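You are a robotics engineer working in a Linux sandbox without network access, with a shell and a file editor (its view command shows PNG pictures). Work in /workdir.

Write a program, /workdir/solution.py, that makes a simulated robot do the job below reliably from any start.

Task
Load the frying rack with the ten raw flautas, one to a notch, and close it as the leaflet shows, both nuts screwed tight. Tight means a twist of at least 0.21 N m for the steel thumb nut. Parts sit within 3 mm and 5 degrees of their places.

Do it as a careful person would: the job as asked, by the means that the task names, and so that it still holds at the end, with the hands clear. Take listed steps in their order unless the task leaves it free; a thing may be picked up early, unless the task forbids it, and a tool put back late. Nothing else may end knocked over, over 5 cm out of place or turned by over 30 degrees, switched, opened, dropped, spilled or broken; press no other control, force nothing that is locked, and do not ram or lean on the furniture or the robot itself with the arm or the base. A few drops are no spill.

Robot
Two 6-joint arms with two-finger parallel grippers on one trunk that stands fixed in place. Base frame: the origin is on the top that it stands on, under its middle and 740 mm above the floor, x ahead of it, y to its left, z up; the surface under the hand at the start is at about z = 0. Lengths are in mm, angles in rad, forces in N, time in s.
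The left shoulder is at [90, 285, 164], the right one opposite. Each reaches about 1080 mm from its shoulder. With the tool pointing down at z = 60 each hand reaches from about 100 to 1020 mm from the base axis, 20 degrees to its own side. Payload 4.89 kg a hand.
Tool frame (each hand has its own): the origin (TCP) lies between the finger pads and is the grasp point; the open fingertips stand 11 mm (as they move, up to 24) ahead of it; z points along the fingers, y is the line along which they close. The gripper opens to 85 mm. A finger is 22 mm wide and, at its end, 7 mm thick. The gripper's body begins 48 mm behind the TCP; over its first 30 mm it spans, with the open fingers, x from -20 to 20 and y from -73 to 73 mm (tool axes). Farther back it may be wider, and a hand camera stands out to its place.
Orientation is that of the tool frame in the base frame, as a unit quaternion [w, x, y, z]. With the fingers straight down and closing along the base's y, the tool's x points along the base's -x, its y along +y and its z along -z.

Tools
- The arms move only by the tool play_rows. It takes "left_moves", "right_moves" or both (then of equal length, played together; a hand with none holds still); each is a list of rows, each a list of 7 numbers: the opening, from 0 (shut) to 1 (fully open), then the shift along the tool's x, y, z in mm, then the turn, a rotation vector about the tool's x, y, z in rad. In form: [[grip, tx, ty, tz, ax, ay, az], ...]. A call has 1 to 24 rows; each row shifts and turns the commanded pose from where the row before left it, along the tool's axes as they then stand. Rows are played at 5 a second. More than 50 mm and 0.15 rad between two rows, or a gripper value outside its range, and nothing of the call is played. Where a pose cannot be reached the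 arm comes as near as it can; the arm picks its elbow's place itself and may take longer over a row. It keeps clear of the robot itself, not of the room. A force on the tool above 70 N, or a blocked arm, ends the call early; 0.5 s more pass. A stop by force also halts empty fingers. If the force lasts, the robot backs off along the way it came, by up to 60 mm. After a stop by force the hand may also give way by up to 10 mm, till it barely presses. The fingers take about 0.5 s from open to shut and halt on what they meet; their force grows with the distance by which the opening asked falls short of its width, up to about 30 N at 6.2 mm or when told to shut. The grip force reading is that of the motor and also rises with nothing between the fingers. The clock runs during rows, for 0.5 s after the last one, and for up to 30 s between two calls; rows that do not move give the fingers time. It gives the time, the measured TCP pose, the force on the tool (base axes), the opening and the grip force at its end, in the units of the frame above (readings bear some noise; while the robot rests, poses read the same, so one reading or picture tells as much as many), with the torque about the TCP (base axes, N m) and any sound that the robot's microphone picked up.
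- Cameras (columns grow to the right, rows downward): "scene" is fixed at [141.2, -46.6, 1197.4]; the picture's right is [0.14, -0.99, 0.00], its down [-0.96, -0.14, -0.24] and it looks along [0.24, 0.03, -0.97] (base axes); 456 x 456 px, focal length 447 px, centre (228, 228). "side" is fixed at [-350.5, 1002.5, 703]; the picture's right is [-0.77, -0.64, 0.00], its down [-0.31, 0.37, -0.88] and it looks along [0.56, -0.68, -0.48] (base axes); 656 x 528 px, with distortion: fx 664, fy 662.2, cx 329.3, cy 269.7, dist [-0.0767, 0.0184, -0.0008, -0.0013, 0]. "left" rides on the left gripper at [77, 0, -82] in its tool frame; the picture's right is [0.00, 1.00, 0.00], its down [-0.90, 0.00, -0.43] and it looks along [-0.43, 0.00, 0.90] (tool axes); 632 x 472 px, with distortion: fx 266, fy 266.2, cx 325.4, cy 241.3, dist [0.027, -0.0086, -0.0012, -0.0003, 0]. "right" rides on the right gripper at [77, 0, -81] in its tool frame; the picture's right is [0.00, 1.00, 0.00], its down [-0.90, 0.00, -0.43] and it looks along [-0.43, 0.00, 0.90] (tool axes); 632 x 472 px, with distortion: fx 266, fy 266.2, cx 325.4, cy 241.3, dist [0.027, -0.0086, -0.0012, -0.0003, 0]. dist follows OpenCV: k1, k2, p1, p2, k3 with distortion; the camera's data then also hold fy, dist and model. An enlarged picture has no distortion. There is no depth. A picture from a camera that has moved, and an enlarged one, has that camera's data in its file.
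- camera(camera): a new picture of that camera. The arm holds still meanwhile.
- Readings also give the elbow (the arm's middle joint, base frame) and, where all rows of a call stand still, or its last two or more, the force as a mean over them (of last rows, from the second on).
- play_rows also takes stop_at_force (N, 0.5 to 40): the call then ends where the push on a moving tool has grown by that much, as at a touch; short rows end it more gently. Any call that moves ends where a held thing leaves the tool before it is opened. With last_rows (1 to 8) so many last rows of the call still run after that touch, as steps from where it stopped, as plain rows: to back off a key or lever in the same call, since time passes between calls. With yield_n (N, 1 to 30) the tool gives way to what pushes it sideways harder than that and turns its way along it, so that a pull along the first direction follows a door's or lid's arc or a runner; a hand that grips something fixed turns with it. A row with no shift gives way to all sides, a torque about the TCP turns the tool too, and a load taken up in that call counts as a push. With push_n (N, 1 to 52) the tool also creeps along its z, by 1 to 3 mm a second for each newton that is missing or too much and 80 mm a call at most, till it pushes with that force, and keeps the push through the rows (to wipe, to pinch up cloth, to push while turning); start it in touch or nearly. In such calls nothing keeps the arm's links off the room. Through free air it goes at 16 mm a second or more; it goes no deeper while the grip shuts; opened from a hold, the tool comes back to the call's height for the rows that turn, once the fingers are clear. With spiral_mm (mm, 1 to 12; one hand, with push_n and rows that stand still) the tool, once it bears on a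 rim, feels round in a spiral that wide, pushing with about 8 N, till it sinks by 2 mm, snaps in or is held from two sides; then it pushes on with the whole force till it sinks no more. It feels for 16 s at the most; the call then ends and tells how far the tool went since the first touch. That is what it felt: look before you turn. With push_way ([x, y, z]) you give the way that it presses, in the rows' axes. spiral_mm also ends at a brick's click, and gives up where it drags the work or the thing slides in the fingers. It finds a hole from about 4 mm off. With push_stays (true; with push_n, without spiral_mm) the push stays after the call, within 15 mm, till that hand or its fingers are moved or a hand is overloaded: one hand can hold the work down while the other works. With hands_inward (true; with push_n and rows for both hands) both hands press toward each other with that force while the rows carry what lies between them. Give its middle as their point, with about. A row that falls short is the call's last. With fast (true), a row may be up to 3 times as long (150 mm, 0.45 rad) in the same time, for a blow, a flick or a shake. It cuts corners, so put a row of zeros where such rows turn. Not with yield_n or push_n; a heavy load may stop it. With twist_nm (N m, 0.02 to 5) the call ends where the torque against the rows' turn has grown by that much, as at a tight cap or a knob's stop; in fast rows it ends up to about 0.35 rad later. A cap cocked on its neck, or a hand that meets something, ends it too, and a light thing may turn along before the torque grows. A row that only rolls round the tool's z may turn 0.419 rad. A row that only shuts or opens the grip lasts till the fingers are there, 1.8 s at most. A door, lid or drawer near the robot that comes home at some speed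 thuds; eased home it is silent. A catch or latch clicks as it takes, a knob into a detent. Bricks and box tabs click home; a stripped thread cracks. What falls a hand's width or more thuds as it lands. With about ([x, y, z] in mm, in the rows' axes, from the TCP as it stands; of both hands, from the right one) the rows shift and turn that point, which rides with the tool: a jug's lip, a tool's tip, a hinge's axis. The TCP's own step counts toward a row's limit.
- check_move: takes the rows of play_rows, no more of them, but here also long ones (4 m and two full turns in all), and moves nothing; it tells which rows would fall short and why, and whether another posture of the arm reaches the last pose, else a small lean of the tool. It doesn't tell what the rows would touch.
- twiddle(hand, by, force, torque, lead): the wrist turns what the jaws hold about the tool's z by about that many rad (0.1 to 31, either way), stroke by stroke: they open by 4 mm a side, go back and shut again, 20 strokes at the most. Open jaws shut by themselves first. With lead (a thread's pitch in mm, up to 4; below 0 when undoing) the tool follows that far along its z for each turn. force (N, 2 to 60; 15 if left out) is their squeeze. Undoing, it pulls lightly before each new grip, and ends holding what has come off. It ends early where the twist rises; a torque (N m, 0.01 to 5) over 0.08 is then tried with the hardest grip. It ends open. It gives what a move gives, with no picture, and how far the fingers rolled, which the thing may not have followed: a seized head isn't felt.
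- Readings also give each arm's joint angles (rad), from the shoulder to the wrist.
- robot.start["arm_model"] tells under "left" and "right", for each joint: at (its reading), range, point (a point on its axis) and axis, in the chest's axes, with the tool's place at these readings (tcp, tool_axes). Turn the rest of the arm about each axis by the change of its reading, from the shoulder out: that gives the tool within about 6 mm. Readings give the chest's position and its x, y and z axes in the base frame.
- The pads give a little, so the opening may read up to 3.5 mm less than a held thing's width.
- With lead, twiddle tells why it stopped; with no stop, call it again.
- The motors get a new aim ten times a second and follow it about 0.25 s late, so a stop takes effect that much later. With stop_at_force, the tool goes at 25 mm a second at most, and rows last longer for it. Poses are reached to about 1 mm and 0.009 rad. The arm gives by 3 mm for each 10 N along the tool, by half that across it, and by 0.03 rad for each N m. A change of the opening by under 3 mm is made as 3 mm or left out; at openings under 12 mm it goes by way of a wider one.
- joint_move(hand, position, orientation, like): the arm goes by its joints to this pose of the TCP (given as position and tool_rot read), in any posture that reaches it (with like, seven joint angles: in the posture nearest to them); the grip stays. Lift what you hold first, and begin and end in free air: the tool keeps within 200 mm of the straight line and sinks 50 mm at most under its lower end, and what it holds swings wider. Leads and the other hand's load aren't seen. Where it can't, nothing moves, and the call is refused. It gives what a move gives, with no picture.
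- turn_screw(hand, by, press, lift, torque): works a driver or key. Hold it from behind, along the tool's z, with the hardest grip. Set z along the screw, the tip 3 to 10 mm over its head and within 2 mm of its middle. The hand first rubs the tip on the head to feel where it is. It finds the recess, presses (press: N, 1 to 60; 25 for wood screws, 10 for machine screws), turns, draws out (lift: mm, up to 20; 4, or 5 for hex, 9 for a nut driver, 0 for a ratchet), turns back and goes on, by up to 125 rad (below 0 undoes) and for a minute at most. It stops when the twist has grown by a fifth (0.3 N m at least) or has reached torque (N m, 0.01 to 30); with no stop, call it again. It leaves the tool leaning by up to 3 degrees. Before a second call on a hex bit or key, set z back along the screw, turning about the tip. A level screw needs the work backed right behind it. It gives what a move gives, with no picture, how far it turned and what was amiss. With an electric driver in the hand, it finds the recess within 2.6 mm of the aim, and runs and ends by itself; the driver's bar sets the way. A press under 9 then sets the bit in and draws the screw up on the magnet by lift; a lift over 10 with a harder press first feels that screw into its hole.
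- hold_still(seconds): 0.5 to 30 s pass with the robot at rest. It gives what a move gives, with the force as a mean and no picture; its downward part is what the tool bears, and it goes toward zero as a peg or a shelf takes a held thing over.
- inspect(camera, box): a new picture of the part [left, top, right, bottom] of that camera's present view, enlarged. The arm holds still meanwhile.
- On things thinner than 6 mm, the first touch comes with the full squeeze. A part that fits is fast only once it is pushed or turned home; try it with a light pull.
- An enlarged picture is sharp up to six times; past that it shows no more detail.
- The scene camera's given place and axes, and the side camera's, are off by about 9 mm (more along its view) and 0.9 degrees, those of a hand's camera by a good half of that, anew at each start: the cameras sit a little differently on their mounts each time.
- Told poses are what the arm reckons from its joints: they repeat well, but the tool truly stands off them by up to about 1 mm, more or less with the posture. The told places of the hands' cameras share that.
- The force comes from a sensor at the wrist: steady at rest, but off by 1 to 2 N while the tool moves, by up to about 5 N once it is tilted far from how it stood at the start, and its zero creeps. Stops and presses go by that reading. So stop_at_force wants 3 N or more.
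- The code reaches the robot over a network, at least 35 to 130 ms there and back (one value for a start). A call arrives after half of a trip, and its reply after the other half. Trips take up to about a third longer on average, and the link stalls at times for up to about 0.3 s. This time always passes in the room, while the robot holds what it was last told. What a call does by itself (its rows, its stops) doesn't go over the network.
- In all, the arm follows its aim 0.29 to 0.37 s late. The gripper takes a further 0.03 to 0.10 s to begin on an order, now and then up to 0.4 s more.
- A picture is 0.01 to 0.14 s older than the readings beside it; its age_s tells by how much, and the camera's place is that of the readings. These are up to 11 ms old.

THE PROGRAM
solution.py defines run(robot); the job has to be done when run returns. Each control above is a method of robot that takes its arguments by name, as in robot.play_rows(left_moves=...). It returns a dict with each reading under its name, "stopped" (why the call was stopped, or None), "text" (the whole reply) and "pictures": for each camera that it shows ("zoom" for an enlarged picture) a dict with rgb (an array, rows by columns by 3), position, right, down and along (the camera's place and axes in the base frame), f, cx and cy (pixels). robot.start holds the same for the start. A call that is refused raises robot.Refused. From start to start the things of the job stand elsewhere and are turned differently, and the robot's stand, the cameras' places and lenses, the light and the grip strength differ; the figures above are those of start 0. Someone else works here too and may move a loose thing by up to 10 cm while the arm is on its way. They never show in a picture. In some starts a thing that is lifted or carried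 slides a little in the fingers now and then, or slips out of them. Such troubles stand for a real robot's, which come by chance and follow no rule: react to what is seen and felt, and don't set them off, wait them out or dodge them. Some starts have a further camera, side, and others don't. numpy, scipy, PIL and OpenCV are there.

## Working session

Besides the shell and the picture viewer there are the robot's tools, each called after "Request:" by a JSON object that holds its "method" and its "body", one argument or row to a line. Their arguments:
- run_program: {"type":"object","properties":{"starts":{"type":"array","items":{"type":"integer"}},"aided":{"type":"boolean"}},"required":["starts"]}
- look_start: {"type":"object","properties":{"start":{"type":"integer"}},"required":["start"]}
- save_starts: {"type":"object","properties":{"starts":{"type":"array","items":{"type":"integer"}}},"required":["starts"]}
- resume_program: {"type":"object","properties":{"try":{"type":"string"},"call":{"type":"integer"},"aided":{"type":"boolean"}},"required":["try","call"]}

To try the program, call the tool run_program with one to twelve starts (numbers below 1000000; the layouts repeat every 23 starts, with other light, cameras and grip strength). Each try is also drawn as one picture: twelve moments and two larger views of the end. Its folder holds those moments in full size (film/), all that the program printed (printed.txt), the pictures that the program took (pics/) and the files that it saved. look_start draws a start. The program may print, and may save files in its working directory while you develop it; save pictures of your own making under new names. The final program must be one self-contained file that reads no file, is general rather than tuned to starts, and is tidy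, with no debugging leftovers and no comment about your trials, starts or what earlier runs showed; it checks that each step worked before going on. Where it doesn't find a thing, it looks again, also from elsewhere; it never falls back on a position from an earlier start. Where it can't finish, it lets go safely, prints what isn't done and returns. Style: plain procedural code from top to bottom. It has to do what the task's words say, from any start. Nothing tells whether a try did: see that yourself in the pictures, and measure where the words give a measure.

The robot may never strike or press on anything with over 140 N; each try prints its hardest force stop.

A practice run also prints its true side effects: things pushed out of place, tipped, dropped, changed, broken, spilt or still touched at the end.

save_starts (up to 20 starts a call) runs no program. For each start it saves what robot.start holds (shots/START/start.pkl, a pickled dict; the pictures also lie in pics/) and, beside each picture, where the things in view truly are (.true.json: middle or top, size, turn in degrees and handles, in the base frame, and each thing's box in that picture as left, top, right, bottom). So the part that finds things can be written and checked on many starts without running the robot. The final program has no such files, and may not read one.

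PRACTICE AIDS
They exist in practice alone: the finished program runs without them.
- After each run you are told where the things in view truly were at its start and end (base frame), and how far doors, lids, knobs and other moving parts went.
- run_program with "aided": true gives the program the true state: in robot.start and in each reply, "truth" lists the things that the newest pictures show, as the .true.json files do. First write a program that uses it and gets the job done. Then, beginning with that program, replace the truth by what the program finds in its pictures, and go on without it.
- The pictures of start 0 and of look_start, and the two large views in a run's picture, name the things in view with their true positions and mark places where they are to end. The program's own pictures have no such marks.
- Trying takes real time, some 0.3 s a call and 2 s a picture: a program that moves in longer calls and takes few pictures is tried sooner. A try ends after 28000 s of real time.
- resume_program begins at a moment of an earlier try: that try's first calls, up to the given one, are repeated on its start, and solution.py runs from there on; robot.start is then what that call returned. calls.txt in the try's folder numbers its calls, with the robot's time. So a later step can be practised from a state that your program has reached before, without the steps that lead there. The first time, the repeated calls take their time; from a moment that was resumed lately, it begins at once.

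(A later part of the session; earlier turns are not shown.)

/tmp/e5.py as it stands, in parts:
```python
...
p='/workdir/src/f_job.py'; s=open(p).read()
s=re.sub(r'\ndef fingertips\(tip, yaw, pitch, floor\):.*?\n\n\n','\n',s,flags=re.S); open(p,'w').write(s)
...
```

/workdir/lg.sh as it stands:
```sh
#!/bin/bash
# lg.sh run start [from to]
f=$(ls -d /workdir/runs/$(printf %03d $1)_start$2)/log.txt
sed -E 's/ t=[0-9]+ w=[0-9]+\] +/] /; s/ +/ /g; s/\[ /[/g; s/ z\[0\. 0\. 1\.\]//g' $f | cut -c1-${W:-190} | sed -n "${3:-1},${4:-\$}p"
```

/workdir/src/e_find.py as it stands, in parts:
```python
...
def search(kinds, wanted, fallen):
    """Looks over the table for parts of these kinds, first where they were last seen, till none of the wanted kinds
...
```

```bash
cd /workdir; W=170 ./lg.sh 24 127 | grep -vE "travel|calibrate|set_opening|follow_rack|look_at" | awk '/FILL nut/{f=1} f||/note|candid/' | head -150
```

```text
[4] candidates -> base 0: [325. 126. 2.]0.89 [335. 123. 2.]0.70 [314. 130. 3.]0.70 [303. 133. 2.]0.66 [292. 137. 3.]0.62 [320. 113. 1.]0.52
[26] candidates -> grid 20: [412. -252. 19.]0.88 [413. -273. 18.]0.65 [411. -232. 20.]0.63 [413. -293. 18.]0.58 [411. -211. 19.]0.56 [410. -190. 18.]0.49
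[26] candidates -> tier 20: [307. -255. 20.]0.80 [412. -252. 20.]0.73 [413. -281. 20.]0.47 [307. -284. 17.]0.47 [306. -223. 18.]0.43 [308. -295. 18.]0.41
[26] candidates -> handle 8: [485. -251. 7.]0.78 [485. -251. 7.]0.78 [355. -268. -0.]0.33
[29] candidates -> tray 0: [355. -254. 2.]0.77 [329. -254. 2.]0.54 [316. -255. 2.]0.53 [400. -252. 3.]0.34
[32] candidates -> spacer 0: [209. -236. 24.]0.87 [165. -338. 15.]0.84
[32] candidates -> nut 0: [98. -256. 14.]0.87 [185. -405. 14.]0.58 [96. -255. 7.]0.47 [327. -349. 29.]0.45 [162. -337. 14.]0.37
[35] note spacer[208.9 -235.5 24.3] yaw0.0 z[0. -0. 1.] L0.87 -> True ['spacer[209. -235. 22.2] yaw0.1 z[0. -0. 1.] L0.87', 'spacer[209.1 -235. 22.2] yaw0.1 z[-0. 0. 1.] 
[38] note nut[184.6 -404.8 13.6] yaw-179.9 z[-1. -0. 0.] L0.58 -> True ['nut[184.5 -405.2 13.2] yaw-179.9 z[-1. -0. 0.] L0.56', 'nut[184.5 -404.9 13.4] yaw133.9 z[-1. 0. 
[41] candidates -> spacer 0: 
[44] candidates -> spacer 0: [233. -45. 14.]0.95 [320. -66. 14.]0.94 [222. -118. 21.]0.61
[74] candidates -> spacer 0: [292. 3. 14.]0.96 [210. 70. 11.]0.56 [224. -116. 21.]0.53
[77] note spacer[291.6 2.7 14.3] yaw0.0 L0.96 -> True ['spacer[291.6 2.4 14.4] yaw0.0 L0.92', 'spacer[291.6 2.5 14.4] yaw0.0 z[-0. -0. 1.] L0.92']
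[117] candidates -> spacer 0: [368. -17. 14.]0.93
[120] note spacer[368.3 -17.3 14.2] yaw0.0 L0.93 -> True ['spacer[368.4 -17.1 14.8] yaw0.1 L0.93', 'spacer[368.4 -17.1 14.8] yaw0.1 L0.93']
[338] ==== FILL nut [-122. 0. 108.5]
[339] sits -> True handle L0.59 [0.64 0.43 -0.79]
[339] ==== FILL nut [-122. 0. 108.5]
[343] choose_grip -> right [nut[97.7 -256.3 13.6] yaw0.0 L0.87, T[99.5 -249.7 32.9] yaw1.31 lean[-0.29 0.08], 27]
[346] refit -> True [pic65] nut[98. -255.8 13.8] yaw0.0 L0.94
[347] feel -> False at [103.3 -236.5 76. ] F[-0.3 -0.2 0.8] M[0.08 -0.03 0.02] w42.0 g0.2 err[0.03 -0.2 -0.04]
[348] refit -> True [pic65, pic66] nut[97.9 -255.7 14. ] yaw0.1 L0.83
[350] feel -> False at [99.8 -249.3 33.7] F[-1.5 -0.1 0.2] M[0.02 -0.19 0.07] w42.0 g0.0 err[0.12 -0.27 0.48]
[352] choose_seat -> None
[352] set_down
[353] look_in_hand -> True pic67 [0.4 0. 20.73] rot[295. 0. -955.] kept 0.88 slid 0.88 [0.33 0. 20.83]
[356] feel -> False at [145.2 -165.7 39.7] F[0.1 0. 0.1] M[0.04 -0.01 0. ] w28.0 g43.9 err[0.6 -0.3 0.01]
[357] feel -> True at [144.5 -166.2 33.6] F[-0.2 0. 0.7] M[0.02 -0.04 0. ] w28.0 g44.2 err[-0.1 -0.8 3.91]
[359] ==== FILL nut [-122. 0. 108.5]
[361] choose_grip -> right [nut[139.9 -170.9 13.8] yaw45.1 z[-0. 0. 1.] L0.83, T[139.9 -170.9 34.1] yaw0.79 lean[0. -0.], 27]
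[363] refit -> True [pic68] nut[140.3 -170.9 13.6] yaw45.1 z[-0. 0. 1.] L0.91
[364] feel -> False at [140.3 -170.7 80.1] F[0.1 -0.8 0.1] M[0.1 0.03 0. ] w41.7 g0.0 err[0.01 0.24 1.24]
[365] refit -> True [pic68, pic69] nut[140.2 -171. 14.1] yaw45.1 z[-0. 0. 1.] L0.90
[367] feel -> False at [140. -171.1 34.4] F[0.7 -0.4 -0.1] M[0.06 0.11 -0.01] w41.7 g0.1 err[-0.15 -0.12 0.01]
[370] choose_seat -> [F[-122. 0. 108.5], 0]
[370] put_in F[-122. 0. 108.5] 0
[372] look_in_hand -> True pic70 [-0.22 0.07 20.29] rot[3. -0. -1000.] kept 0.78 slid 0.78 [-0.23 0.07 20.19]
[373] feel -> False at [214.8 171.3 162.1] F[-0.2 -0.2 -0.4] M[0.02 -0.01 0.01] w28.0 g43.9 err[-0.06 0.22 -0.01]
[374] look_in_hand -> True pic71 [-0.24 0.07 20.3 ] rot[4. -0. -1000.] kept 0.78 slid 0.78 [-0.29 0.07 20.37]
[376] feel -> False at [214.2 170.7 151.2] F[0.6 -0.4 2.2] M[-0.01 0.08 0. ] w28.0 g43.5 err[-0.01 -0.24 0.89]
[379] feel -> False at [213.5 171.4 151.2] F[0. -0.8 1.4] M[0.09 0.04 0.01] w28.0 g43.7 err[-0.08 -0.11 0.89]
[382] feel -> True at [214.2 170.5 151.4] F[0.5 0.3 0.6] M[-0.05 0.07 -0.01] w28.0 g43.7 err[0.53 -0.02 1.09]
[385] feel -> True at [214.1 170.6 151.3] F[0.2 0. 0.1] M[-0.01 0.04 -0.01] w28.0 g44.2 err[-0.06 0.08 0.99]
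[388] feel -> True at [212.6 170.4 151.4] F[0.6 0.4 -0.1] M[-0.05 0.08 -0.01] w28.0 g43.9 err[-0.28 0.11 1.09]
[391] feel -> True at [213. 170.7 151.5] F[0.2 -0.8 0.5] M[0.1 0.08 0. ] w28.0 g43.7 err[-0.37 0.33 1.19]
[394] feel -> True at [212.8 172.1 151.3] F[-0.2 -0.4 1.1] M[0.05 -0.03 0.01] w28.0 g43.8 err[-0.16 0.19 0.99]
[397] feel -> True at [212. 170.4 151.3] F[0. 0. 0.8] M[-0.02 0. 0. ] w28.0 g43.8 err[-0.15 0.04 0.99]
[400] feel -> False at [213.7 171.3 151.2] F[-0.7 -0.3 0.4] M[0.04 -0.08 0. ] w28.0 g44.0 err[-0.24 0.29 0.89]
[401] feel -> True at [213.8 171.3 151.2] F[-0.6 -0.3 -0.3] M[0.05 -0.09 0. ] w28.0 g44.6 err[-0.14 0.29 4.89]
[404] feel -> True at [211.6 171.7 151.1] F[0.6 0.1 0.4] M[-0.01 0.11 0. ] w27.7 g43.6 err[-0.44 -0.09 4.79]
[407] feel -> True at [213.1 170.4 151.3] F[-0.7 -0.6 -0.1] M[0.08 -0.09 -0.01] w27.7 g43.8 err[0.13 0.6 4.99]
[410] feel -> True at [213.7 172.5 151.1] F[-0.1 -0.8 0.5] M[0.09 0.01 -0.01] w27.7 g43.9 err[0.02 0.46 4.79]
[413] feel -> True at [211.4 171.5 151.3] F[0.5 0.1 0.1] M[0.02 0.03 0. ] w27.7 g43.9 err[-0.11 0.71 4.99]
[416] feel -> True at [213.6 170.4 151. ] F[0.2 -0.3 0.8] M[0.06 0.05 0. ] w27.7 g43.9 err[-0.5 0.18 4.69]
[416] slide_down raised Setback the nut catches on a post
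[416] put_in raised Setback the nut catches on a post
[416] back_off
[417] ==== FILL nut [-122. 0. 108.5]
[418] choose_seat -> [F[-122. 0. 108.5], 0]
[418] put_in F[-122. 0. 108.5] 0
[420] look_in_hand -> True pic72 [-0.28 0.08 20.24] rot[8. -0. -1000.] kept 0.80 slid 0.79 [-0.22 0.08 20. ]
[421] feel -> False at [215.3 171.5 162.1] F[-0.3 -0.3 0.6] M[0.03 -0.03 -0.01] w27.7 g44.1 err[0.13 0.65 0.01]
[422] look_in_hand -> True pic73 [-0.27 0.07 20.21] rot[9. -0. -1000.] kept 0.81 slid 0.81 [-0.21 0.06 20.1 ]
[424] feel -> False at [214.1 171.4 151. ] F[0. -0.4 2.1] M[0.01 0.07 -0.01] w27.7 g43.8 err[-0.26 0.32 0.72]
[427] feel -> True at [213.9 171.6 151.2] F[1. 0.3 0.7] M[-0.03 0.17 -0.01] w27.7 g43.5 err[0.17 -0.06 0.92]
[430] feel -> True at [213.9 170.1 151.2] F[0.6 -0.7 -0.4] M[0.1 0.11 -0.01] w27.7 g43.6 err[0.08 -0.56 0.92]
[433] feel -> False at [214.9 170.8 150.4] F[0.8 -0.5 0.4] M[0.11 -0.04 0. ] w27.7 g43.8 err[0.38 -0.77 0.12]
[434] feel -> False at [215. 170.8 146. ] F[0.4 -0.5 0.3] M[0.04 -0.02 -0.01] w27.7 g44.1 err[0.48 -0.77 -0.28]
[435] feel -> False at [215. 171.4 142.2] F[0.1 -0.1 0.1] M[0. -0.04 0. ] w27.7 g43.8 err[0.48 -0.17 0.42]
[436] feel -> True at [215.1 170.9 136.6] F[1.1 -0.6 0.5] M[0.02 0.18 -0.02] w27.7 g44.1 err[0.58 -0.67 1.82]
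[436] slide_down -> height 6.8
[436] ==== FILL nut [-122. 0. 108.5]
[437] twiddle {'by': 3, 'force': 15, 'torque': 0.32, 'lead': np.float64(1.25)} {'stopped': None, 'fingers rolled': 3.002, 'strokes': 3} [215.2 170.8 136.2] [0.3 0.1 -0.1]
[438] ==== FILL nut [122. 0. 108.5]
[440] choose_grip -> right [nut[184.5 -405.2 13.2] yaw-179.9 z[-1. -0. 0.] L0.56, T[193.3 -405.1 29.2] yaw0.00 lean[-0. 0.5], 27]
[442] refit -> True [pic74] nut[184.6 -404.8 13. ] yaw179.9 z[-1. 0. 0.] L0.79
[443] feel -> False at [215.6 -405.3 69.9] F[1.4 -0.7 1.4] M[0.09 0.05 -0.08] w41.7 g0.1 err[0.65 -0.51 1.36]
[444] refit -> True [pic74, pic75] nut[184.6 -404.7 12.9] yaw179.9 z[-1. 0. 0.] L0.80
[446] feel -> False at [193.1 -405.5 29.2] F[1.6 -0.4 0.2] M[0.05 0.15 -0.05] w41.7 g0.0 err[-0.24 -0.77 0.3 ]
[448] choose_seat -> None
[448] set_down
[449] look_in_hand -> True pic76 [-0.43 0. 18.25] rot[877. -0. 480.] kept 0.83 slid 0.82 [-0.24 -0. 17.97]
[452] feel -> False at [145.4 -164.5 35. ] F[-1.3 -0.1 0.3] M[0.06 -0.2 0.05] w26.0 g43.8 err[-0.53 -0.43 -0.97]
[453] feel -> True at [145.4 -164.1 29.1] F[-1. 0.1 1. ] M[0.03 -0.17 0.05] w26.0 g44.4 err[-0.53 -0.03 3.13]
[455] ==== FILL nut [122. 0. 108.5]
[457] choose_grip -> right [nut[139.5 -170.1 12.8] yaw135.1 z[-0.71 -0.71 0. ] L0.80, T[139.5 -170.1 31.1] yaw0.79 lean[0. -0.], 27]
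[459] refit -> True [pic77] nut[139.4 -170.3 13. ] yaw135.4 z[-0.7 -0.71 0. ] L0.86
[460] feel -> False at [139.6 -170.3 76.2] F[0.7 -1.2 0.1] M[0.17 0.11 -0.02] w42.0 g0.1 err[0.17 0.04 -0.11]
[461] refit -> True [pic77, pic78] nut[139.5 -170.5 13.4] yaw135.4 z[-0.7 -0.71 0. ] L0.76
[463] feel -> False at [139.6 -170. 31.8] F[0.3 0.2 0.1] M[-0.03 0.07 0. ] w42.0 g0.0 err[0.11 0.53 0.12]
[465] choose_seat -> None
[465] set_down
[466] look_in_hand -> True pic79 [0.37 0.02 18.46] rot[1000. 0. 4.] kept 0.85 slid 0.85 [0.3 0.02 18.55]
[469] feel -> False at [140.1 -144.5 38.5] F[0.3 0.1 -0.5] M[-0.02 0.06 -0.01] w25.5 g43.9 err[-0.24 0.2 0.29]
[470] feel -> True at [140. -144.5 31.8] F[0.2 -0.7 0. ] M[0.13 0. -0.01] w25.5 g43.3 err[-0.34 0.2 3.59]
[472] ==== FILL nut [122. 0. 108.5]
[474] choose_grip -> right [nut[139.6 -144.8 13.2] yaw-45.2 z[-0.71 -0.7 0. ] L0.76, T[139.6 -144.8 31.5] yaw0.78 lean[0. -0.], 27]
[476] refit -> True [pic80] nut[140.2 -144.9 13. ] yaw-45.2 z[-0.71 -0.7 0. ] L0.83
[477] feel -> False at [139.7 -144.6 76.6] F[0.4 -0.1 0.7] M[0.02 0.06 0. ] w41.7 g0.0 err[-0.46 0.29 0.29]
[478] refit -> True [pic80, pic81] nut[139.9 -144.7 13.3] yaw-45.2 z[-0.71 -0.7 0. ] L0.69
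[480] feel -> False at [139.8 -145. 32.1] F[0.3 -0.5 -0.4] M[0.07 0.07 0.01] w41.7 g0.1 err[-0.13 -0.25 0.55]
[482] choose_seat -> None
[482] set_down
[483] look_in_hand -> True pic82 [-0.39 0.03 18.96] rot[1000. 0. 3.] kept 0.87 slid 0.87 [-0.34 0.03 18.88]
[486] feel -> False at [139.9 -145. 38.7] F[-0.2 0. -0.2] M[0. 0. 0.01] w25.5 g44.6 err[0.12 0.26 -0.02]
[487] feel -> True at [139.4 -145.2 32. ] F[-0.2 -0.6 -0.2] M[0.06 0.02 0.01] w25.5 g43.7 err[-0.38 0.06 3.28]
[489] ==== FILL nut [122. 0. 108.5]
[491] choose_grip -> right [nut[139.7 -145. 13. ] yaw135.2 z[-0.7 -0.71 -0. ] L0.69, T[139.7 -145. 31.3] yaw0.79 lean[0. -0.], 27]
[493] refit -> True [pic83] nut[140.2 -145.1 13. ] yaw135.3 z[-0.7 -0.71 -0. ] L0.83
[494] feel -> False at [139.7 -144.4 76.3] F[-0.7 -1.1 0.1] M[0.14 -0.06 0. ] w41.7 g0.1 err[-0.49 0.66 0.04]
[495] refit -> True [pic83, pic84] nut[140. -145.1 13.9] yaw135.3 z[-0.7 -0.71 -0. ] L0.79
[497] feel -> False at [139.4 -144.5 33. ] F[-0.1 -0.4 0.3] M[0.05 0. -0.01] w41.7 g0.0 err[-0.57 0.65 0.84]
[499] choose_seat -> None
[499] set_down
[500] look_in_hand -> True pic85 [0.2 0.01 19.34] rot[1000. 0. -1.] kept 0.87 slid 0.87 [0.01 0.01 19.62]
[503] feel -> False at [139.7 -144.5 39.4] F[-0.2 -0.4 -0.1] M[0.05 -0.01 -0.01] w25.5 g44.4 err[-0.44 0.37 0.31]
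[504] feel -> True at [139.6 -144.4 32.9] F[-0.1 0.1 -0.3] M[-0.03 0.02 0. ] w25.5 g43.5 err[-0.54 0.47 3.81]
[506] ==== FILL nut [122. 0. 108.5]
[508] choose_grip -> right [nut[139.3 -144.6 13.6] yaw-44.8 z[-0.7 -0.71 -0. ] L0.79, T[139.3 -144.6 31.8] yaw0.79 lean[0. -0.], 27]
[510] refit -> True [pic86] nut[139.6 -144.6 13.2] yaw-44.7 z[-0.7 -0.71 -0. ] L0.83
[511] feel -> False at [139.2 -144.8 77.4] F[0. -0.5 0.3] M[0.08 0.02 -0.01] w41.7 g0.1 err[-0.43 -0.22 0.95]
[512] refit -> True [pic86, pic87] nut[139.4 -144.7 14. ] yaw-44.7 z[-0.7 -0.71 -0. ] L0.79
[514] feel -> False at [138.9 -145.1 32.2] F[0.3 -0.1 0.5] M[0.01 0.06 0. ] w41.7 g0.0 err[-0.5 -0.44 -0.11]
[516] choose_seat -> None
[516] set_down
[517] look_in_hand -> True pic88 [-0.43 0.01 18.84] rot[1000. 0. 2.] kept 0.86 slid 0.87 [-0.65 0.01 19.17]
[520] feel -> False at [139.4 -145.7 38.9] F[0.1 -0.1 0. ] M[0.02 0.06 0. ] w25.5 g43.8 err[-0.33 -0.42 0.31]
[521] feel -> True at [139.6 -145.6 32.3] F[0.4 -0.3 0.1] M[0.05 0.06 0. ] w25.5 g43.9 err[-0.13 -0.32 3.71]
[523] ==== FILL nut [122. 0. 108.5]
[525] choose_grip -> right [nut[139.8 -145.2 13.5] yaw-45.3 z[-0.71 -0.7 -0. ] L0.79, T[139.8 -145.2 31.7] yaw0.78 lean[0. -0.], 27]
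[527] refit -> True [pic89] nut[140. -145.3 13.1] yaw-45.2 z[-0.71 -0.7 -0. ] L0.85
[528] feel -> False at [139.8 -145.2 77. ] F[0.2 -0.3 0.5] M[0.06 0.05 -0.01] w41.7 g0.0 err[-0.23 0.05 0.64]
[529] refit -> True [pic89, pic90] nut[139.9 -145.3 13.4] yaw-45.2 z[-0.71 -0.7 -0. ] L0.80
[531] feel -> False at [139.6 -145.8 32.9] F[0.2 -0.7 0. ] M[0.09 0.06 0. ] w41.7 g0.1 err[-0.33 -0.55 1.2 ]
[533] choose_seat -> None
[533] set_down
[534] look_in_hand -> True pic91 [-0.64 0.02 19.71] rot[1000. 0. 3.] kept 0.84 slid 0.85 [-0.66 0.02 19.73]
[537] feel -> False at [139.5 -145.3 40.2] F[0.2 -0.7 -0.7] M[0.08 0.05 0. ] w25.5 g43.9 err[-0.1 0.12 0.73]
[538] feel -> True at [139.7 -145.3 33. ] F[-0.5 -0.7 0.3] M[0.07 -0.03 -0.01] w25.5 g43.2 err[0.1 0.12 3.53]
[540] ==== FILL nut [122. 0. 108.5]
[542] choose_grip -> right [nut[140.2 -144.9 13.2] yaw135.2 z[-0.7 -0.71 0. ] L0.80, T[140.2 -144.9 31.5] yaw0.79 lean[0. -0.], 27]
[544] refit -> True [pic92] nut[140.3 -145.2 13.2] yaw135.3 z[-0.7 -0.71 0. ] L0.83
[545] feel -> False at [140. -144.9 76.8] F[0.6 -0.5 0.2] M[0.07 0.11 0. ] w41.7 g0.1 err[-0.31 0.34 0.34]
[546] refit -> True [pic92, pic93] nut[140.2 -145.2 13.3] yaw135.3 z[-0.7 -0.71 0. ] L0.83
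[548] feel -> False at [140.2 -144.3 32.3] F[-0.1 0.2 -0.2] M[-0.03 0.01 0. ] w41.7 g0.1 err[-0.04 0.9 0.72]
[550] choose_seat -> None
[550] set_down
[551] look_in_hand -> True pic94 [0.39 0. 19.15] rot[1000. -0. 2.] kept 0.88 slid 0.88 [0.4 -0. 19.12]
[554] feel -> False at [140.3 -144.4 39.1] F[-0.3 -0.4 0.1] M[0.05 -0.02 0. ] w25.5 g44.1 err[-0.01 0.29 0.2 ]
[555] feel -> True at [140.4 -144.2 32.3] F[-0.1 -0.4 -0.1] M[0.07 0.02 0.02] w25.5 g43.9 err[0.09 0.49 3.4 ]
```

```bash
cd /workdir && cat > /tmp/cs.py <<'EOF'
import re,glob,sys,numpy as np
np.set_printoptions(precision=1,suppress=True)
def vec(s): return np.array([float(x) for x in s.split()])
for d in sorted(glob.glob('runs/02[0-9]_start*'))[int(sys.argv[1]):]:
    L=open(d+'/log.txt').read().split('\n'); kind=None; cur=None; print(d)
    for l in L:
        m=re.search(r'FILL (\w+) \[(.*)\]',l)
        if m: kind=m[1]; seat=vec(m[2])
        if re.search(r'\] +put_in F',l): cur=[]; pics=[]
        m=re.search(r'look_in_hand -> \w+ pic(\d+)',l)
        if m and cur is not None: pics.append(int(m[1]))
        m=re.search(r'feel -> (\w+) at \[(.*?)\] F\[(.*?)\].*err\[(.*?)\]',l)
        if m and cur is not None: cur.append((m[1],vec(m[2]),vec(m[4])))
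        if 'slide_down' in l and cur and kind!='flauta':
            g=[p-e for _,p,e in cur]
            print('  %-6s %4d %5.1f pics%s n=%2d high-low %s end-low %s first stop z %s %s'%(kind,seat[0],seat[2],pics,len(cur),(g[0]-g[1])[:2],(cur[-1][1]-g[1])[:2],next((p[2] for s,p,e in cur if s=='True'),None),'FAIL' if 'raised' in l else ''))
            cur=None
EOF
python3 /tmp/cs.py 0
```

```text
runs/020_start116
runs/020_start127
  spacer -122  28.5 pics[48, 49] n= 7 high-low [-0.2 -0.1] end-low [-0.   0.1] first stop z None 
  spacer  122  28.5 pics[53, 54] n= 7 high-low [-0.  -0.5] end-low [0.3 0.2] first stop z None 
  tier      0  43.5 pics[64, 65] n=10 high-low [-0.  0.] end-low [ 0.4 -0.5] first stop z 65.5 
  spacer -122  66.5 pics[94, 95] n=11 high-low [-0.2  0.2] end-low [0.7 0.3] first stop z 127.6 
runs/021_start115
  spacer -122  28.5 pics[43, 44] n=10 high-low [-0.2  0.1] end-low [0.6 0.3] first stop z 130.2 
  spacer  122  28.5 pics[48, 49] n=10 high-low [0.1 0. ] end-low [0.7 0.5] first stop z 131.0 
  tier      0  43.5 pics[53, 54] n=10 high-low [ 0.3 -0.5] end-low [-0.7  0.2] first stop z 111.1 
  spacer -122  66.5 pics[83, 84] n=15 high-low [ 0.1 -0.1] end-low [-0.5 -0.3] first stop z 130.7 
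  spacer  122  66.5 pics[88, 89] n=24 high-low [1.7 3.8] end-low [2.1 2.1] first stop z 144.2 FAIL
  spacer  122  66.5 pics[90, 91] n= 8 high-low [-0.4 -0.2] end-low [ 0.4 -0.1] first stop z 81.3 
  grid      0  81.5 pics[95, 96] n=10 high-low [-0.3  0. ] end-low [1.2 0.2] first stop z 107.2 
  handle    0  89.5 pics[100, 101] n= 5 high-low [-0.2  0.1] end-low [-0.3 -0.2] first stop z 173.5 
  nut    -122 108.5 pics[265, 266] n= 5 high-low [-0.2  0.3] end-low [-0.2  0.4] first stop z 141.6 
runs/021_start121
  spacer -122  28.5 pics[45, 46] n= 7 high-low [-0.4 -0.3] end-low [0.  0.3] first stop z None 
  spacer  122  28.5 pics[50, 51] n= 7 high-low [-0.  -0.5] end-low [ 0.2 -0. ] first stop z None 
  tier      0  43.5 pics[55, 56] n=23 high-low [-0.4  0.3] end-low [ 0.8 -1.4] first stop z 108.4 
  spacer -122  66.5 pics[86, 87] n=18 high-low [ 0.2 -0.4] end-low [ 0.3 -0. ] first stop z 130.2 
  spacer  122  66.5 pics[99, 100] n= 8 high-low [-0.2  0. ] end-low [0.3 1.2] first stop z 80.9 
  grid      0  81.5 pics[104, 105] n= 7 high-low [-0.1 -0.1] end-low [ 0.7 -0.1] first stop z 99.7 
  handle    0  89.5 pics[109, 110] n= 8 high-low [0.1 0.2] end-low [0.2 0.6] first stop z 202.1 
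  nut    -122 108.5 pics[117, 118] n= 6 high-low [-0.8 -0. ] end-low [-0.9  0.3] first stop z 135.8 
  nut     122 108.5 pics[127, 128] n= 5 high-low [-0.6 -0.4] end-low [-0.5 -0.3] first stop z 135.9 
runs/021_start128
  spacer -122  28.5 pics[84, 85] n= 7 high-low [-0.5 -0.5] end-low [0.2 0.4] first stop z None 
  spacer  122  28.5 pics[89, 90] n= 7 high-low [ 0.1 -0.4] end-low [-0.  -0.4] first stop z None 
  tier      0  43.5 pics[94, 95] n= 9 high-low [-0. -0.] end-low [-0.2  0.1] first stop z 111.0 
  spacer -122  66.5 pics[131, 132] n=11 high-low [0.1 0.3] end-low [1.  1.1] first stop z 131.5 
runs/021_start131
  spacer -122  28.5 pics[48, 49] n= 7 high-low [-0.1 -0.2] end-low [-0.   0.3] first stop z None 
  spacer  122  28.5 pics[53, 54] n= 7 high-low [-0.1  0.1] end-low [-0.3 -0. ] first stop z None 
  tier      0  43.5 pics[58, 59] n= 9 high-low [0.1 0.4] end-low [ 0.3 -0.3] first stop z 110.5 
runs/022_start121
runs/023_start121
runs/024_start106
  spacer -122  28.5 pics[35, 36] n=10 high-low [-0.5 -0.8] end-low [ 0.  -0.1] first stop z 111.2 
  spacer  122  28.5 pics[40, 41] n=18 high-low [ 0.5 -0.2] end-low [1.  0.2] first stop z 130.7 FAIL
  spacer  122  28.5 pics[42, 43] n= 7 high-low [ 0.1 -0.3] end-low [-0.5  0.1] first stop z None 
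  tier      0  43.5 pics[47, 48] n= 9 high-low [-0.2 -0.2] end-low [0.3 0.7] first stop z 110.9 
  spacer -122  66.5 pics[52, 53] n=11 high-low [0.1 0. ] end-low [0.6 0.8] first stop z 152.0 
  spacer  122  66.5 pics[57, 58] n=18 high-low [0.1 0.2] end-low [0.8 0.4] first stop z 116.1 FAIL
  spacer  122  66.5 pics[59, 60] n=20 high-low [ 0.  -0.1] end-low [-0.3 -1. ] first stop z 119.0 
  grid      0  81.5 pics[64, 65] n= 7 high-low [ 0.1 -0.1] end-low [0.5 0. ] first stop z 100.2 
  handle    0  89.5 pics[69, 70] n= 5 high-low [0.2 0.3] end-low [ 0.5 -1. ] first stop z 173.8 
  nut    -122 108.5 pics[77, 78] n= 6 high-low [-0.5  0.6] end-low [-0.9  0.9] first stop z 150.5 
runs/024_start127
  spacer -122  28.5 pics[26, 27] n= 7 high-low [ 0.1 -0.4] end-low [0.1 0.3] first stop z None 
  spacer  122  28.5 pics[35, 36] n= 7 high-low [ 0.3 -0.2] end-low [ 0.2 -0.6] first stop z None 
  tier      0  43.5 pics[40, 41] n= 9 high-low [-0.3 -0. ] end-low [-1.   0.5] first stop z 109.9 
  spacer -122  66.5 pics[45, 46] n=19 high-low [0.2 0. ] end-low [0.4 1.5] first stop z 132.6 FAIL
  spacer -122  66.5 pics[47, 48] n= 8 high-low [ 0.3 -0.3] end-low [0.5 0.1] first stop z 94.6 
  spacer  122  66.5 pics[52, 53] n= 8 high-low [0.1 0.4] end-low [-0.6  0.1] first stop z 89.9 
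  grid      0  81.5 pics[57, 58] n= 7 high-low [ 0.1 -0.4] end-low [-0.2 -0.2] first stop z 100.5 
  handle    0  89.5 pics[62, 63] n= 8 high-low [-0.1  0.1] end-low [1.2 0.2] first stop z 210.8 
  nut    -122 108.5 pics[70, 71] n=16 high-low [0.7 0.1] end-low [-0.6 -0.5] first stop z 151.4 FAIL
  nut    -122 108.5 pics[72, 73] n= 8 high-low [ 0.8 -0.2] end-low [ 0.7 -0.2] first stop z 151.2 
runs/024_start128
  spacer -122  28.5 pics[26, 27] n=10 high-low [-0.1 -0.4] end-low [0.4 0.4] first stop z 131.6 
  spacer  122  28.5 pics[31, 32] n= 7 high-low [-0.3  0.4] end-low [-0.1  0. ] first stop z None 
  tier      0  43.5 pics[36, 37] n=14 high-low [0.1 0. ] end-low [-0.2  0.5] first stop z 114.3 
  spacer -122  66.5 pics[41, 42] n= 8 high-low [0.  0.1] end-low [1.  0.6] first stop z 93.7 
  spacer  122  66.5 pics[46, 47] n= 9 high-low [-0.1 -0.1] end-low [-0.   0.4] first stop z 129.3 
  grid      0  81.5 pics[51, 52] n=10 high-low [0.2 0.2] end-low [0.  0.6] first stop z 107.8 
  handle    0  89.5 pics[56, 57] n= 5 high-low [-0.4  0.7] end-low [-0.4 -0.1] first stop z 175.0 
runs/024_start98
  spacer -122  28.5 pics[24, 25] n=19 high-low [-0.4 -0.6] end-low [-0.9 -1.8] first stop z 131.5 FAIL
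  spacer -122  28.5 pics[26, 27] n= 7 high-low [-0.4 -0.2] end-low [0.1 0.8] first stop z None 
  spacer  122  28.5 pics[31, 32] n= 7 high-low [-0.  -0.7] end-low [ 0.8 -0.6] first stop z None 
  tier      0  43.5 pics[36, 37] n= 8 high-low [0.  0.4] end-low [0.1 0.1] first stop z 64.2 
  spacer -122  66.5 pics[41, 42] n=19 high-low [ 0.3 -0.1] end-low [-1.3 -1. ] first stop z 130.8 FAIL
  spacer -122  66.5 pics[43, 44] n=19 high-low [-0.1  0. ] end-low [ 0.7 -0.4] first stop z 158.4 
  spacer  122  66.5 pics[48, 49] n= 9 high-low [-0.1 -0. ] end-low [-0.6  0.1] first stop z 123.2 
  grid      0  81.5 pics[53, 54] n=10 high-low [-0.2  0. ] end-low [-0.4  0.5] first stop z 107.4 
  handle    0  89.5 pics[58, 59] n= 5 high-low [ 0.5 -0.4] end-low [0.4 0.2] first stop z 176.7 
  nut    -122 108.5 pics[66, 67] n=13 high-low [-0.3 -0.2] end-low [ 0.6 -0.7] first stop z 154.5 
  nut     122 108.5 pics[79, 80] n= 5 high-low [1.  0.5] end-low [ 0.1 -0.3] first stop z 136.9 
```

```bash
cd /workdir && f() { W=150 ./lg.sh 24 $1 | awk -v a=$2 -v b=$3 '{n=substr($1,2)+0} n>=a&&n<=b' | grep -vE "travel|set_opening" | sed -E 's/ w[0-9.]+ g[0-9.]+//'; }; grep -n "catches" runs/024_start98/log.txt runs/024_start106/log.txt runs/024_start127/log.txt | grep slide_down | cut -c1-70; W=150 ./lg.sh 24 98 | awk '/put_in F\[-122. 0. 28.5/{c++} c==1' | head -32 | sed -E 's/ w[0-9.]+ g[0-9.]+//'; W=150 ./lg.sh 24 98 | awk '/put_in F\[-122. 0. 66.5/{c++} c>=1' | head -56| sed -E 's/ w[0-9.]+ g[0-9.]+//'
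```

```text
runs/024_start98/log.txt:91:[132 t=203 w=326]    slide_down raised Set
runs/024_start98/log.txt:205:[263 t=403 w=730]    slide_down raised Se
runs/024_start106/log.txt:161:[201 t=318 w=550]    slide_down raised S
runs/024_start106/log.txt:279:[349 t=550 w=988]    slide_down raised S
runs/024_start127/log.txt:206:[235 t=377 w=631]    slide_down raised S
runs/024_start127/log.txt:364:[416 t=658 w=1060]    slide_down raised 
[82] put_in F[-122. 0. 28.5] 18
[84] travel -> T[206.9 166. 198. ] yaw1.07 lean[0. -0.]
[85] follow_rack -> pic24 base[313.8 107.2 0.9] yaw-28. L0.89
[85] look_in_hand -> True pic24 [-0.59 -0.07 26.8 ] rot[4. 0. -1000.] kept 0.59 slid 0.60 [-0.91 -0.09 27.2 ]
[86] feel -> False at [206.6 165.9 169.6] F[-0.6 0. -0.5] M[0. -0.07 0.01] err[-0.1 0.14 -0.06]
[87] follow_rack -> pic25 base[314.3 107.7 0.6] yaw-28. L0.94
[87] look_in_hand -> True pic25 [-0.64 -0.17 26.88] rot[2. 0. -1000.] kept 0.56 slid 0.56 [-0.77 -0.17 27.05]
[89] feel -> False at [207.1 166.4 157.6] F[-0.3 0. -0.6] M[0. -0.03 0. ] err[-0.04 0.04 0.14]
[90] feel -> False at [206.9 166.8 153. ] F[-0.4 0.4 -0.5] M[-0.04 -0.06 0.01] err[-0.24 0.44 -0.46]
[91] feel -> False at [206.8 166.6 135. ] F[-0.3 0.6 -0.6] M[-0.09 -0.04 -0.01] err[-0.34 0.24 0.04]
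[92] feel -> False at [206.5 166.5 131.5] F[-0.3 0.2 -0.8] M[0. -0.04 0.01] err[-0.64 0.14 1.04]
[93] feel -> True at [206.4 166.5 131.5] F[-0.2 0.3 -0.1] M[-0.03 -0.05 0. ] err[-0.74 0.14 4.54]
[96] feel -> True at [207.1 167.1 131.5] F[-0.4 0.2 0.3] M[-0.02 -0.08 -0.01] err[0.58 0.17 4.54]
[99] feel -> True at [206.5 166.2 131.4] F[-0.1 0.4 0.4] M[-0.05 -0.01 0.01] err[-0.1 0.26 4.44]
[102] feel -> True at [207. 167.2 131.5] F[-0.4 -0.2 0.5] M[0.01 -0.09 0.01] err[-0.3 0.35 4.54]
[105] feel -> True at [206.8 167.1 133.9] F[0. 0. -0.6] M[-0.02 -0.04 0. ] err[0.78 0.48 6.94]
[108] feel -> True at [206.6 166.7 131.4] F[-0.4 0. 0.5] M[-0.03 -0.06 0. ] err[-0.11 0.31 4.44]
[111] feel -> True at [206.9 167.4 132.5] F[-0.4 -0.1 -0.9] M[-0.02 -0.09 0. ] err[0.6 -0.54 5.54]
[114] feel -> True at [206.8 167.2 131.2] F[-0.1 0.2 0.3] M[-0.04 -0.02 0.02] err[0.13 0.14 4.24]
[117] feel -> True at [208.1 167.2 132.7] F[-0.2 0.1 -0.8] M[-0.02 -0.02 0. ] err[-0.35 -0.51 5.74]
[120] feel -> True at [207.6 167.4 131.3] F[-0.6 -0.2 0.2] M[0.05 -0.1 0.02] err[-0.48 0.35 4.34]
[123] feel -> True at [207.9 166.1 132. ] F[-0.6 -0.5 -0.7] M[0.07 -0.04 0. ] err[-1.12 1.05 5.04]
[126] feel -> True at [208. 165.8 131.3] F[0.2 0.3 0.7] M[-0.01 0.03 -0.01] err[-0.24 0.42 4.34]
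[129] feel -> True at [206.8 165.8 133.2] F[0.5 2.7 -1.2] M[0.04 -0.13 0. ] err[0.72 1.67 6.24]
[132] feel -> True at [206.2 164.6 131.3] F[-0.2 0.5 0.4] M[-0.08 -0.03 0.02] err[-0.16 -0.3 4.34]
[132] slide_down raised Setback the spacer catches on a post
[132] put_in raised Setback the spacer catches on a post
[132] back_off
[133] ==== FILL spacer [-122. 0. 28.5]
[134] choose_seat -> [F[-122. 0. 28.5], 18]
[214] put_in F[-122. 0. 66.5] 0
[215] travel -> T[211.6 171. 199.1] yaw0.81 lean[-0.22 0.21]
[216] follow_rack -> pic41 base[313.2 106.9 0.7] yaw-28. L0.75
[216] look_in_hand -> True pic41 [-0.7 -0.15 27.41] rot[295. -0. -956.] kept 0.83 slid 0.84 [-0.96 -0.16 27.74]
[217] feel -> False at [211.3 170.8 169.1] F[0. 0.6 -0.5] M[-0.07 0.01 0.07] err[0.22 0.07 0.04]
[218] follow_rack -> pic42 base[313.2 107.1 0.5] yaw-28. L0.75
[218] look_in_hand -> True pic42 [-0.73 -0.23 27.42] rot[289. -1. -957.] kept 0.88 slid 0.87 [-0.82 -0.23 27.57]
[220] feel -> False at [211.3 170.5 157.3] F[-0.4 0.6 -0.7] M[-0.06 -0.05 0.08] err[0.5 -0.32 0.36]
[221] feel -> False at [210.9 170.4 153.3] F[0.1 0.6 -1.2] M[-0.08 0.03 0.07] err[0.1 -0.42 0.36]
[222] feel -> False at [210.9 170.5 134.4] F[0.3 0.6 -0.5] M[-0.05 0.03 0.05] err[0.1 -0.32 -0.04]
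[223] feel -> True at [211.1 170.5 130.8] F[-0.1 0.2 0.1] M[-0.03 0. 0.07] err[0.3 -0.32 0.86]
[226] feel -> False at [210.9 170.8 131. ] F[0.4 1. 0.9] M[-0.13 -0.02 0.08] err[0.72 -0.59 1.06]
[229] feel -> False at [210.8 171.2 131. ] F[-0.2 0.6 0.3] M[-0.09 -0.01 0.07] err[-0.01 -0.33 1.06]
[230] feel -> True at [210.8 171.2 131. ] F[-0.1 0.7 0.2] M[-0.09 -0.02 0.07] err[-0.01 -0.33 4.56]
[233] feel -> True at [211.3 171.7 132.9] F[-0.2 -0.1 -0.9] M[-0.09 -0.04 0.05] err[-0.21 -0.75 6.46]
[236] feel -> True at [210.9 171.7 130.8] F[0.3 0.1 0.7] M[-0.11 -0.03 0.08] err[0.67 -0.52 4.36]
[239] feel -> True at [210.8 171.4 130.8] F[-0.1 0.4 -0.2] M[-0.11 -0.02 0.04] err[0.02 -0.52 4.36]
[242] feel -> True at [211.1 171.8 132.5] F[-0.1 -2.7 -0.7] M[-0.1 0.02 0.06] err[0.73 -1.66 6.06]
[245] feel -> True at [211.3 171.7 132.2] F[0.2 0.1 -0.7] M[-0.05 0.04 0.02] err[0.44 -0.92 5.76]
[248] feel -> True at [211.5 171.8 130.9] F[0.1 0.4 0.6] M[-0.09 0.03 0.07] err[0.56 -0.1 4.46]
[251] feel -> True at [210.5 171.7 132.4] F[0.8 0.4 -0.7] M[-0.04 0.05 0.03] err[1.46 -0.99 5.96]
[254] feel -> True at [211.3 170.7 134. ] F[0.6 1.6 -1.2] M[-0.03 0.06 0.02] err[1.33 0.01 7.56]
[257] feel -> True at [211.4 170.4 130.9] F[0.2 0.4 0.5] M[-0.04 0.05 0.04] err[1.54 -1.11 4.46]
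[260] feel -> True at [210.8 170.4 132.5] F[1.1 3.2 -1.1] M[-0.02 -0.03 0.04] err[3.1 0.14 6.06]
[263] feel -> True at [209.5 169.8 134.2] F[3.3 0.5 -1.4] M[-0.1 -0.07 0.07] err[0.06 -0.84 7.76]
[263] slide_down raised Setback the spacer catches on a post
[263] put_in raised Setback the spacer catches on a post
[263] back_off
[264] ==== FILL spacer [-122. 0. 66.5]
[267] choose_seat -> [F[-122. 0. 66.5], 0]
[267] put_in F[-122. 0. 66.5] 0
[268] travel -> T[210.8 170.8 198.9] yaw0.81 lean[-0.21 0.2 ]
[269] follow_rack -> pic43 base[312.1 106.7 0.6] yaw-28. L0.72
[269] look_in_hand -> True pic43 [-0.82 -0.23 27.77] rot[290. -1. -957.] kept 0.83 slid 0.84 [-1.72 -0.26 29.06]
[270] feel -> False at [209. 169.2 169.6] F[0. 0.4 -0.7] M[-0.04 0. 0.06] err[-0.32 -0.5 0.15]
[271] follow_rack -> pic44 base[312.3 106.8 0.5] yaw-28. L0.73
[271] look_in_hand -> True pic44 [-0.99 -0.23 28.05] rot[286. -1. -958.] kept 0.87 slid 0.87 [-1.49 -0.25 28.8 ]
[273] feel -> True at [209.4 169.2 158.4] F[0.4 0.8 -0.1] M[-0.12 -0.01 0.06] err[0.03 -0.46 0.78]
[276] feel -> True at [208.3 169.7 159.4] F[-0.2 0.5 -0.1] M[-0.07 -0.02 0.07] err[-0.44 -0.54 1.78]
[279] feel -> True at [208. 168.7 159.1] F[0.2 0.5 -0.2] M[-0.09 0.05 0.05] err[-0.83 -0.54 1.48]
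[282] feel -> True at [208.2 169.6 159.3] F[-0.4 0.6 0.6] M[-0.09 -0.04 0.07] err[-1.33 -0.55 1.68]
[285] feel -> True at [207.1 169.5 159.1] F[0.1 0.6 -0.2] M[-0.06 0.03 0.05] err[-1.15 -0.43 1.48]
[288] feel -> True at [208.7 169. 159. ] F[0.1 0.3 -0.8] M[-0.05 -0.07 0.06] err[-0.77 -0.15 1.38]
[291] feel -> True at [207.9 170.4 159.3] F[-0.8 0.1 -0.1] M[-0.06 -0.07 0.07] err[-1.16 -0.3 1.68]
[294] feel -> True at [207.3 169.2 159.4] F[-0.7 0.3 0.4] M[-0.06 -0.06 0.07] err[-0.95 0.06 1.78]
[297] feel -> False at [209.3 169.6 157.5] F[1.2 0.3 -0.5] M[-0.05 -0.1 0.06] err[-0.74 -0.19 -0.12]
[298] feel -> False at [209.2 169.7 153.5] F[0.3 0.8 -1. ] M[-0.12 0. 0.06] err[-0.84 -0.09 -0.12]
[299] feel -> False at [209.2 169.4 134.9] F[-0.5 0.2 -0.7] M[-0.02 -0.06 0.05] err[-0.84 -0.39 -0.22]
[300] feel -> True at [209.5 169.5 132.1] F[-0.3 -0.4 -0.2] M[0.02 -0.03 0.04] err[-0.54 -0.29 1.48]
[303] feel -> True at [209.1 170. 133.9] F[1. 0.2 -1.1] M[-0.06 0.07 0.03] err[0.96 -0.58 3.28]
[306] feel -> True at [210.1 168.8 136.7] F[0.3 1.3 -0.9] M[-0.03 0.03 0.04] err[1.02 0.22 6.08]
[309] feel -> False at [209.6 169.1 130. ] F[-0.4 0.1 -0.8] M[0.03 -0.04 0.07] err[0.54 -0.26 -0.62]
[310] feel -> False at [209.5 169.3 126.7] F[0.6 0.7 -1. ] M[-0.06 0.06 0.07] err[0.44 -0.06 -0.42]
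[311] feel -> False at [210. 169.3 97.2] F[-0.2 0.3 -1.2] M[-0.05 0. 0.06] err[0.94 -0.06 -0.92]
[312] feel -> True at [210.1 169.3 94.2] F[-0.1 0.6 -0.1] M[-0.11 0.01 0.06] err[1.04 -0.06 3.08]
[312] slide_down -> height 0.0
```

```bash
cd /workdir && grep -l "spiral_mm" runs/*/log.txt runs/*/printed.txt 2>/dev/null; grep -h "spiral_mm" runs/*/log.txt runs/*/printed.txt | cut -c1-420 | head -20; grep -n "spiral" src_old1/*.py src_old2/*.py | head
```

```text
(no output)
```

```bash
cd /workdir && f() { W=150 ./lg.sh 24 $1 | awk '/FILL nut/{c++} c>=1' | grep -E "FILL|choose_grip|raised|choose_seat|look_in_hand|STOP|note|candid" | sed -E 's/ kept.*//' | sed -n "$2"; }; echo 128; f 128 1,24p; echo 106; f 106 1,30p; echo 98; f 98 1,40p; W=150 ./lg.sh 24 98 | grep -B6 "can't get" | head -30
```

```text
128
[300] ==== FILL nut [-122. 0. 108.5]
[301] ==== FILL nut [-122. 0. 108.5]
[303] choose_grip -> right [nut[194.7 -480.2 12.1] yaw-179.6 z[-1. -0.01 0. ] L0.67, T[203.4 -480.2 28.1] yaw0.01 lean[-0. 0.5], 27]
[311] choose_seat -> None
[312] look_in_hand -> True pic61 [1.51 -0.01 19.18] rot[878. 0. 480.]
[318] ==== FILL nut [-122. 0. 108.5]
[320] choose_grip -> right [nut[189.7 -195.4 13.8] yaw90.2 z[-1. -0. 0.] L0.81, T[189.7 -195.4 32.1] yaw0.00 lean[0. -0.], 27]
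[328] choose_seat -> None
[329] look_in_hand -> True pic64 [-0.28 -0.18 18.85] rot[1000. -0. 4.]
[335] ==== FILL nut [-122. 0. 108.5]
[337] choose_grip -> right [nut[164.9 -170.5 12.9] yaw-45.0 z[-0.71 -0.71 -0. ] L0.81, T[164.9 -170.5 31.1] yaw0.79 lean[0. -0.], 27]
[345] choose_seat -> None
[346] look_in_hand -> True pic67 [0.11 -0.14 18.67] rot[1000. -0. 4.]
[352] ==== FILL nut [-122. 0. 108.5]
[354] choose_grip -> right [nut[165.7 -170.1 13.9] yaw135.0 z[-0.71 -0.71 0. ] L0.76, T[165.7 -170.1 32.2] yaw0.79 lean[0. -0.], 27]
[362] choose_seat -> None
[363] look_in_hand -> True pic70 [-0.51 -0.18 18.4 ] rot[1000. -0. -1.]
[369] ==== FILL nut [-122. 0. 108.5]
[371] choose_grip -> right [nut[140.3 -145.4 12.6] yaw135.0 z[-0.71 -0.71 -0. ] L0.77, T[140.3 -145.4 30.9] yaw0.79 lean[0. -0.], 27]
[379] choose_seat -> None
[380] look_in_hand -> True pic73 [0.6 -0.12 17.87] rot[1000. -0. 4.]
[386] ==== FILL nut [-122. 0. 108.5]
[388] choose_grip -> right [nut[165.1 -170. 13.9] yaw135.0 z[-0.71 -0.71 0. ] L0.75, T[165.1 -170. 32.2] yaw0.79 lean[0. -0.], 27]
[396] choose_seat -> None
106
[453] ==== FILL nut [-122. 0. 108.5]
[454] ==== FILL nut [-122. 0. 108.5]
[456] choose_grip -> right [nut[222.9 -264.5 21.5] yaw0.0 L0.84, T[229.8 -264.5 40.7] yaw0.00 lean[0. 0.3], 27]
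[464] choose_seat -> None
[465] look_in_hand -> True pic74 [0.67 0.1 20.64] rot[297. 0. -955.]
[471] ==== FILL nut [-122. 0. 108.5]
[473] choose_grip -> right [nut[140.3 -170.4 13.5] yaw45.0 z[-0. -0. 1.] L0.81, T[140.3 -170.4 33.8] yaw0.79 lean[0. -0.], 27]
[482] choose_seat -> [F[-122. 0. 108.5], 0]
[485] look_in_hand -> True pic77 [0.07 0.11 20.1 ] rot[-2. -0. -1000.]
[487] look_in_hand -> True pic78 [0.06 0.15 20.12] rot[-5. 0. -1000.]
[495] ==== FILL nut [-122. 0. 108.5]
[497] ==== FILL nut [122. 0. 108.5]
[500] choose_grip -> right [nut[186.5 -373.6 11.6] yaw-178.9 z[-1. -0.02 0. ] L0.56, T[198.3 -373.4 27.1] yaw0.02 lean[-0.01 0.7 ], 27]
[508] choose_seat -> None
[509] look_in_hand -> True pic81 [-0.89 0.02 19.77] rot[766. -0. 643.]
[515] ==== FILL nut [122. 0. 108.5]
[517] choose_grip -> right [nut[140. -169.9 12.4] yaw-45.1 z[-0.71 -0.71 0. ] L0.82, T[140. -169.9 30.7] yaw0.78 lean[0. -0.], 27]
[525] choose_seat -> None
[526] look_in_hand -> True pic84 [-1.09 0.1 18.02] rot[1000. -0. -1.]
[532] ==== FILL nut [122. 0. 108.5]
[534] choose_grip -> right [nut[140.1 -144.9 12. ] yaw-45.1 z[-0.71 -0.71 0. ] L0.79, T[140.1 -144.9 30.3] yaw0.78 lean[0. -0.], 27]
[542] choose_seat -> None
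[543] look_in_hand -> True pic87 [0.59 0.08 18.82] rot[1000. 0. 1.]
[549] ==== FILL nut [122. 0. 108.5]
[551] choose_grip -> right [nut[140.3 -144.1 12.5] yaw-45.1 z[-0.71 -0.71 0. ] L0.80, T[140.3 -144.1 30.8] yaw0.78 lean[0. -0.], 27]
[559] choose_seat -> None
[560] look_in_hand -> True pic90 [1.01 0.1 18.15] rot[1000. 0. 0.]
[566] ==== FILL nut [122. 0. 108.5]
[568] choose_grip -> right [nut[140.7 -144.3 12.4] yaw-45.1 z[-0.71 -0.71 -0. ] L0.81, T[140.7 -144.3 30.6] yaw0.78 lean[0. -0.], 27]
[576] choose_seat -> None
98
[405] ==== FILL nut [-122. 0. 108.5]
[406] ==== FILL nut [-122. 0. 108.5]
[408] choose_grip -> right [nut[127.8 -208.4 14.4] yaw-0.0 L0.71, T[133.8 -205. 33.7] yaw0.52 lean[-0.15 0.26], 27]
[416] choose_seat -> None
[417] look_in_hand -> True pic63 [0.07 -0.19 20.92] rot[297. -0. -955.]
[423] ==== FILL nut [-122. 0. 108.5]
[425] choose_grip -> right [nut[139.4 -169.6 14.3] yaw45.1 z[-0. -0. 1.] L0.82, T[139.4 -169.6 34.6] yaw0.79 lean[0. -0.], 27]
[434] choose_seat -> [F[-122. 0. 108.5], 0]
[436] look_in_hand -> True pic66 [0.75 -0.03 21.99] rot[-4. -0. -1000.]
[438] look_in_hand -> True pic67 [0.59 -0.12 22.37] rot[-6. 0. -1000.]
[467] ==== FILL nut [-122. 0. 108.5]
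[469] ==== FILL nut [122. 0. 108.5]
[472] choose_grip -> right [nut[232.1 -361.4 21.9] yaw-0.0 z[-0.01 0.01 1. ] L0.79, T[239. -361.4 41.1] yaw0.00 lean[0. 0.3], 27]
[480] choose_seat -> None
[481] look_in_hand -> True pic70 [0.8 -0.15 20.91] rot[302. -0. -953.]
[487] ==== FILL nut [122. 0. 108.5]
[489] choose_grip -> right [nut[140.2 -170.5 13.6] yaw45.0 z[-0. 0. 1.] L0.87, T[140.2 -170.5 33.9] yaw0.79 lean[0. -0.], 27]
[497] STOP stopped in row 4 (right hand): the held thing left the tool; the commanded pose is now the measured one [140.5 -170.6 87. ] [-0.4 -0.1 -0.4
[498] ==== FILL nut [122. 0. 108.5]
[501] candidates -> nut 0: [139. -171. 15.]0.70 [139. -172. 14.]0.36
[504] note nut[139.3 -171.1 14.8] yaw-0.0 L0.70 -> True ['nut[139.3 -171.6 12.6] yaw-0.2 L0.68', 'nut[139.2 -172.2 12.1] yaw-0.2 z[0.01 0.1 0.99] L0.7
[506] choose_grip -> right [nut[139.2 -172.2 12.1] yaw-0.2 z[0.01 0.1 0.99] L0.76, T[139.2 -172.2 32.3] yaw0.00 lean[0. -0.], 27]
[512] feel raised Setback the arm can't get where it was sent
[513] ==== FILL nut [122. 0. 108.5]
[514] choose_grip -> right [nut[139.7 -171.5 13.5] yaw-0.1 z[-0.01 -0.01 1. ] L0.84, T[139.7 -171.5 33.7] yaw0.79 lean[0. -0.], 27]
[523] choose_seat -> [F[122. 0. 108.5], 0]
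[525] look_in_hand -> True pic79 [-0.26 -0.14 20.38] rot[12. -0. -1000.]
[527] look_in_hand -> True pic80 [-0.31 -0.23 20.42] rot[13. -0. -1000.]
[532] ==== FILL nut [122. 0. 108.5]
[505] set_opening -> 42 None at [224.6 -140.4 146.2] F[0.1 0.9 -0.5] M[-0.11 0.05 0.16] w42.0 g0.1
[506] choose_grip -> right [nut[139.2 -172.2 12.1] yaw-0.2 z[0.01 0.1 0.99] L0.76, T[139.2 -172.2 32.3] yaw0.00 lean[0. -0.], 27]
[507] travel -> T[139.2 -172.2 162.3] yaw0.00 lean[0. -0.]
[508] refit -> True [pic75] nut[139.9 -171.5 12.9] yaw-0.1 z[-0.01 0. 1. ] L0.85
[509] feel -> False at [138.5 -177. 77.2] F[-0.2 -0.3 -0.1] M[0.04 -0.02 0.01] w42.0 g0.0 err[-0. 0.66 -0.72]
[510] refit -> True [pic75, pic76] nut[139.7 -171.5 13.5] yaw-0.1 z[-0.01 -0.01 1. ] L0.84
[512] feel raised Setback the arm can't get where it was sent
```

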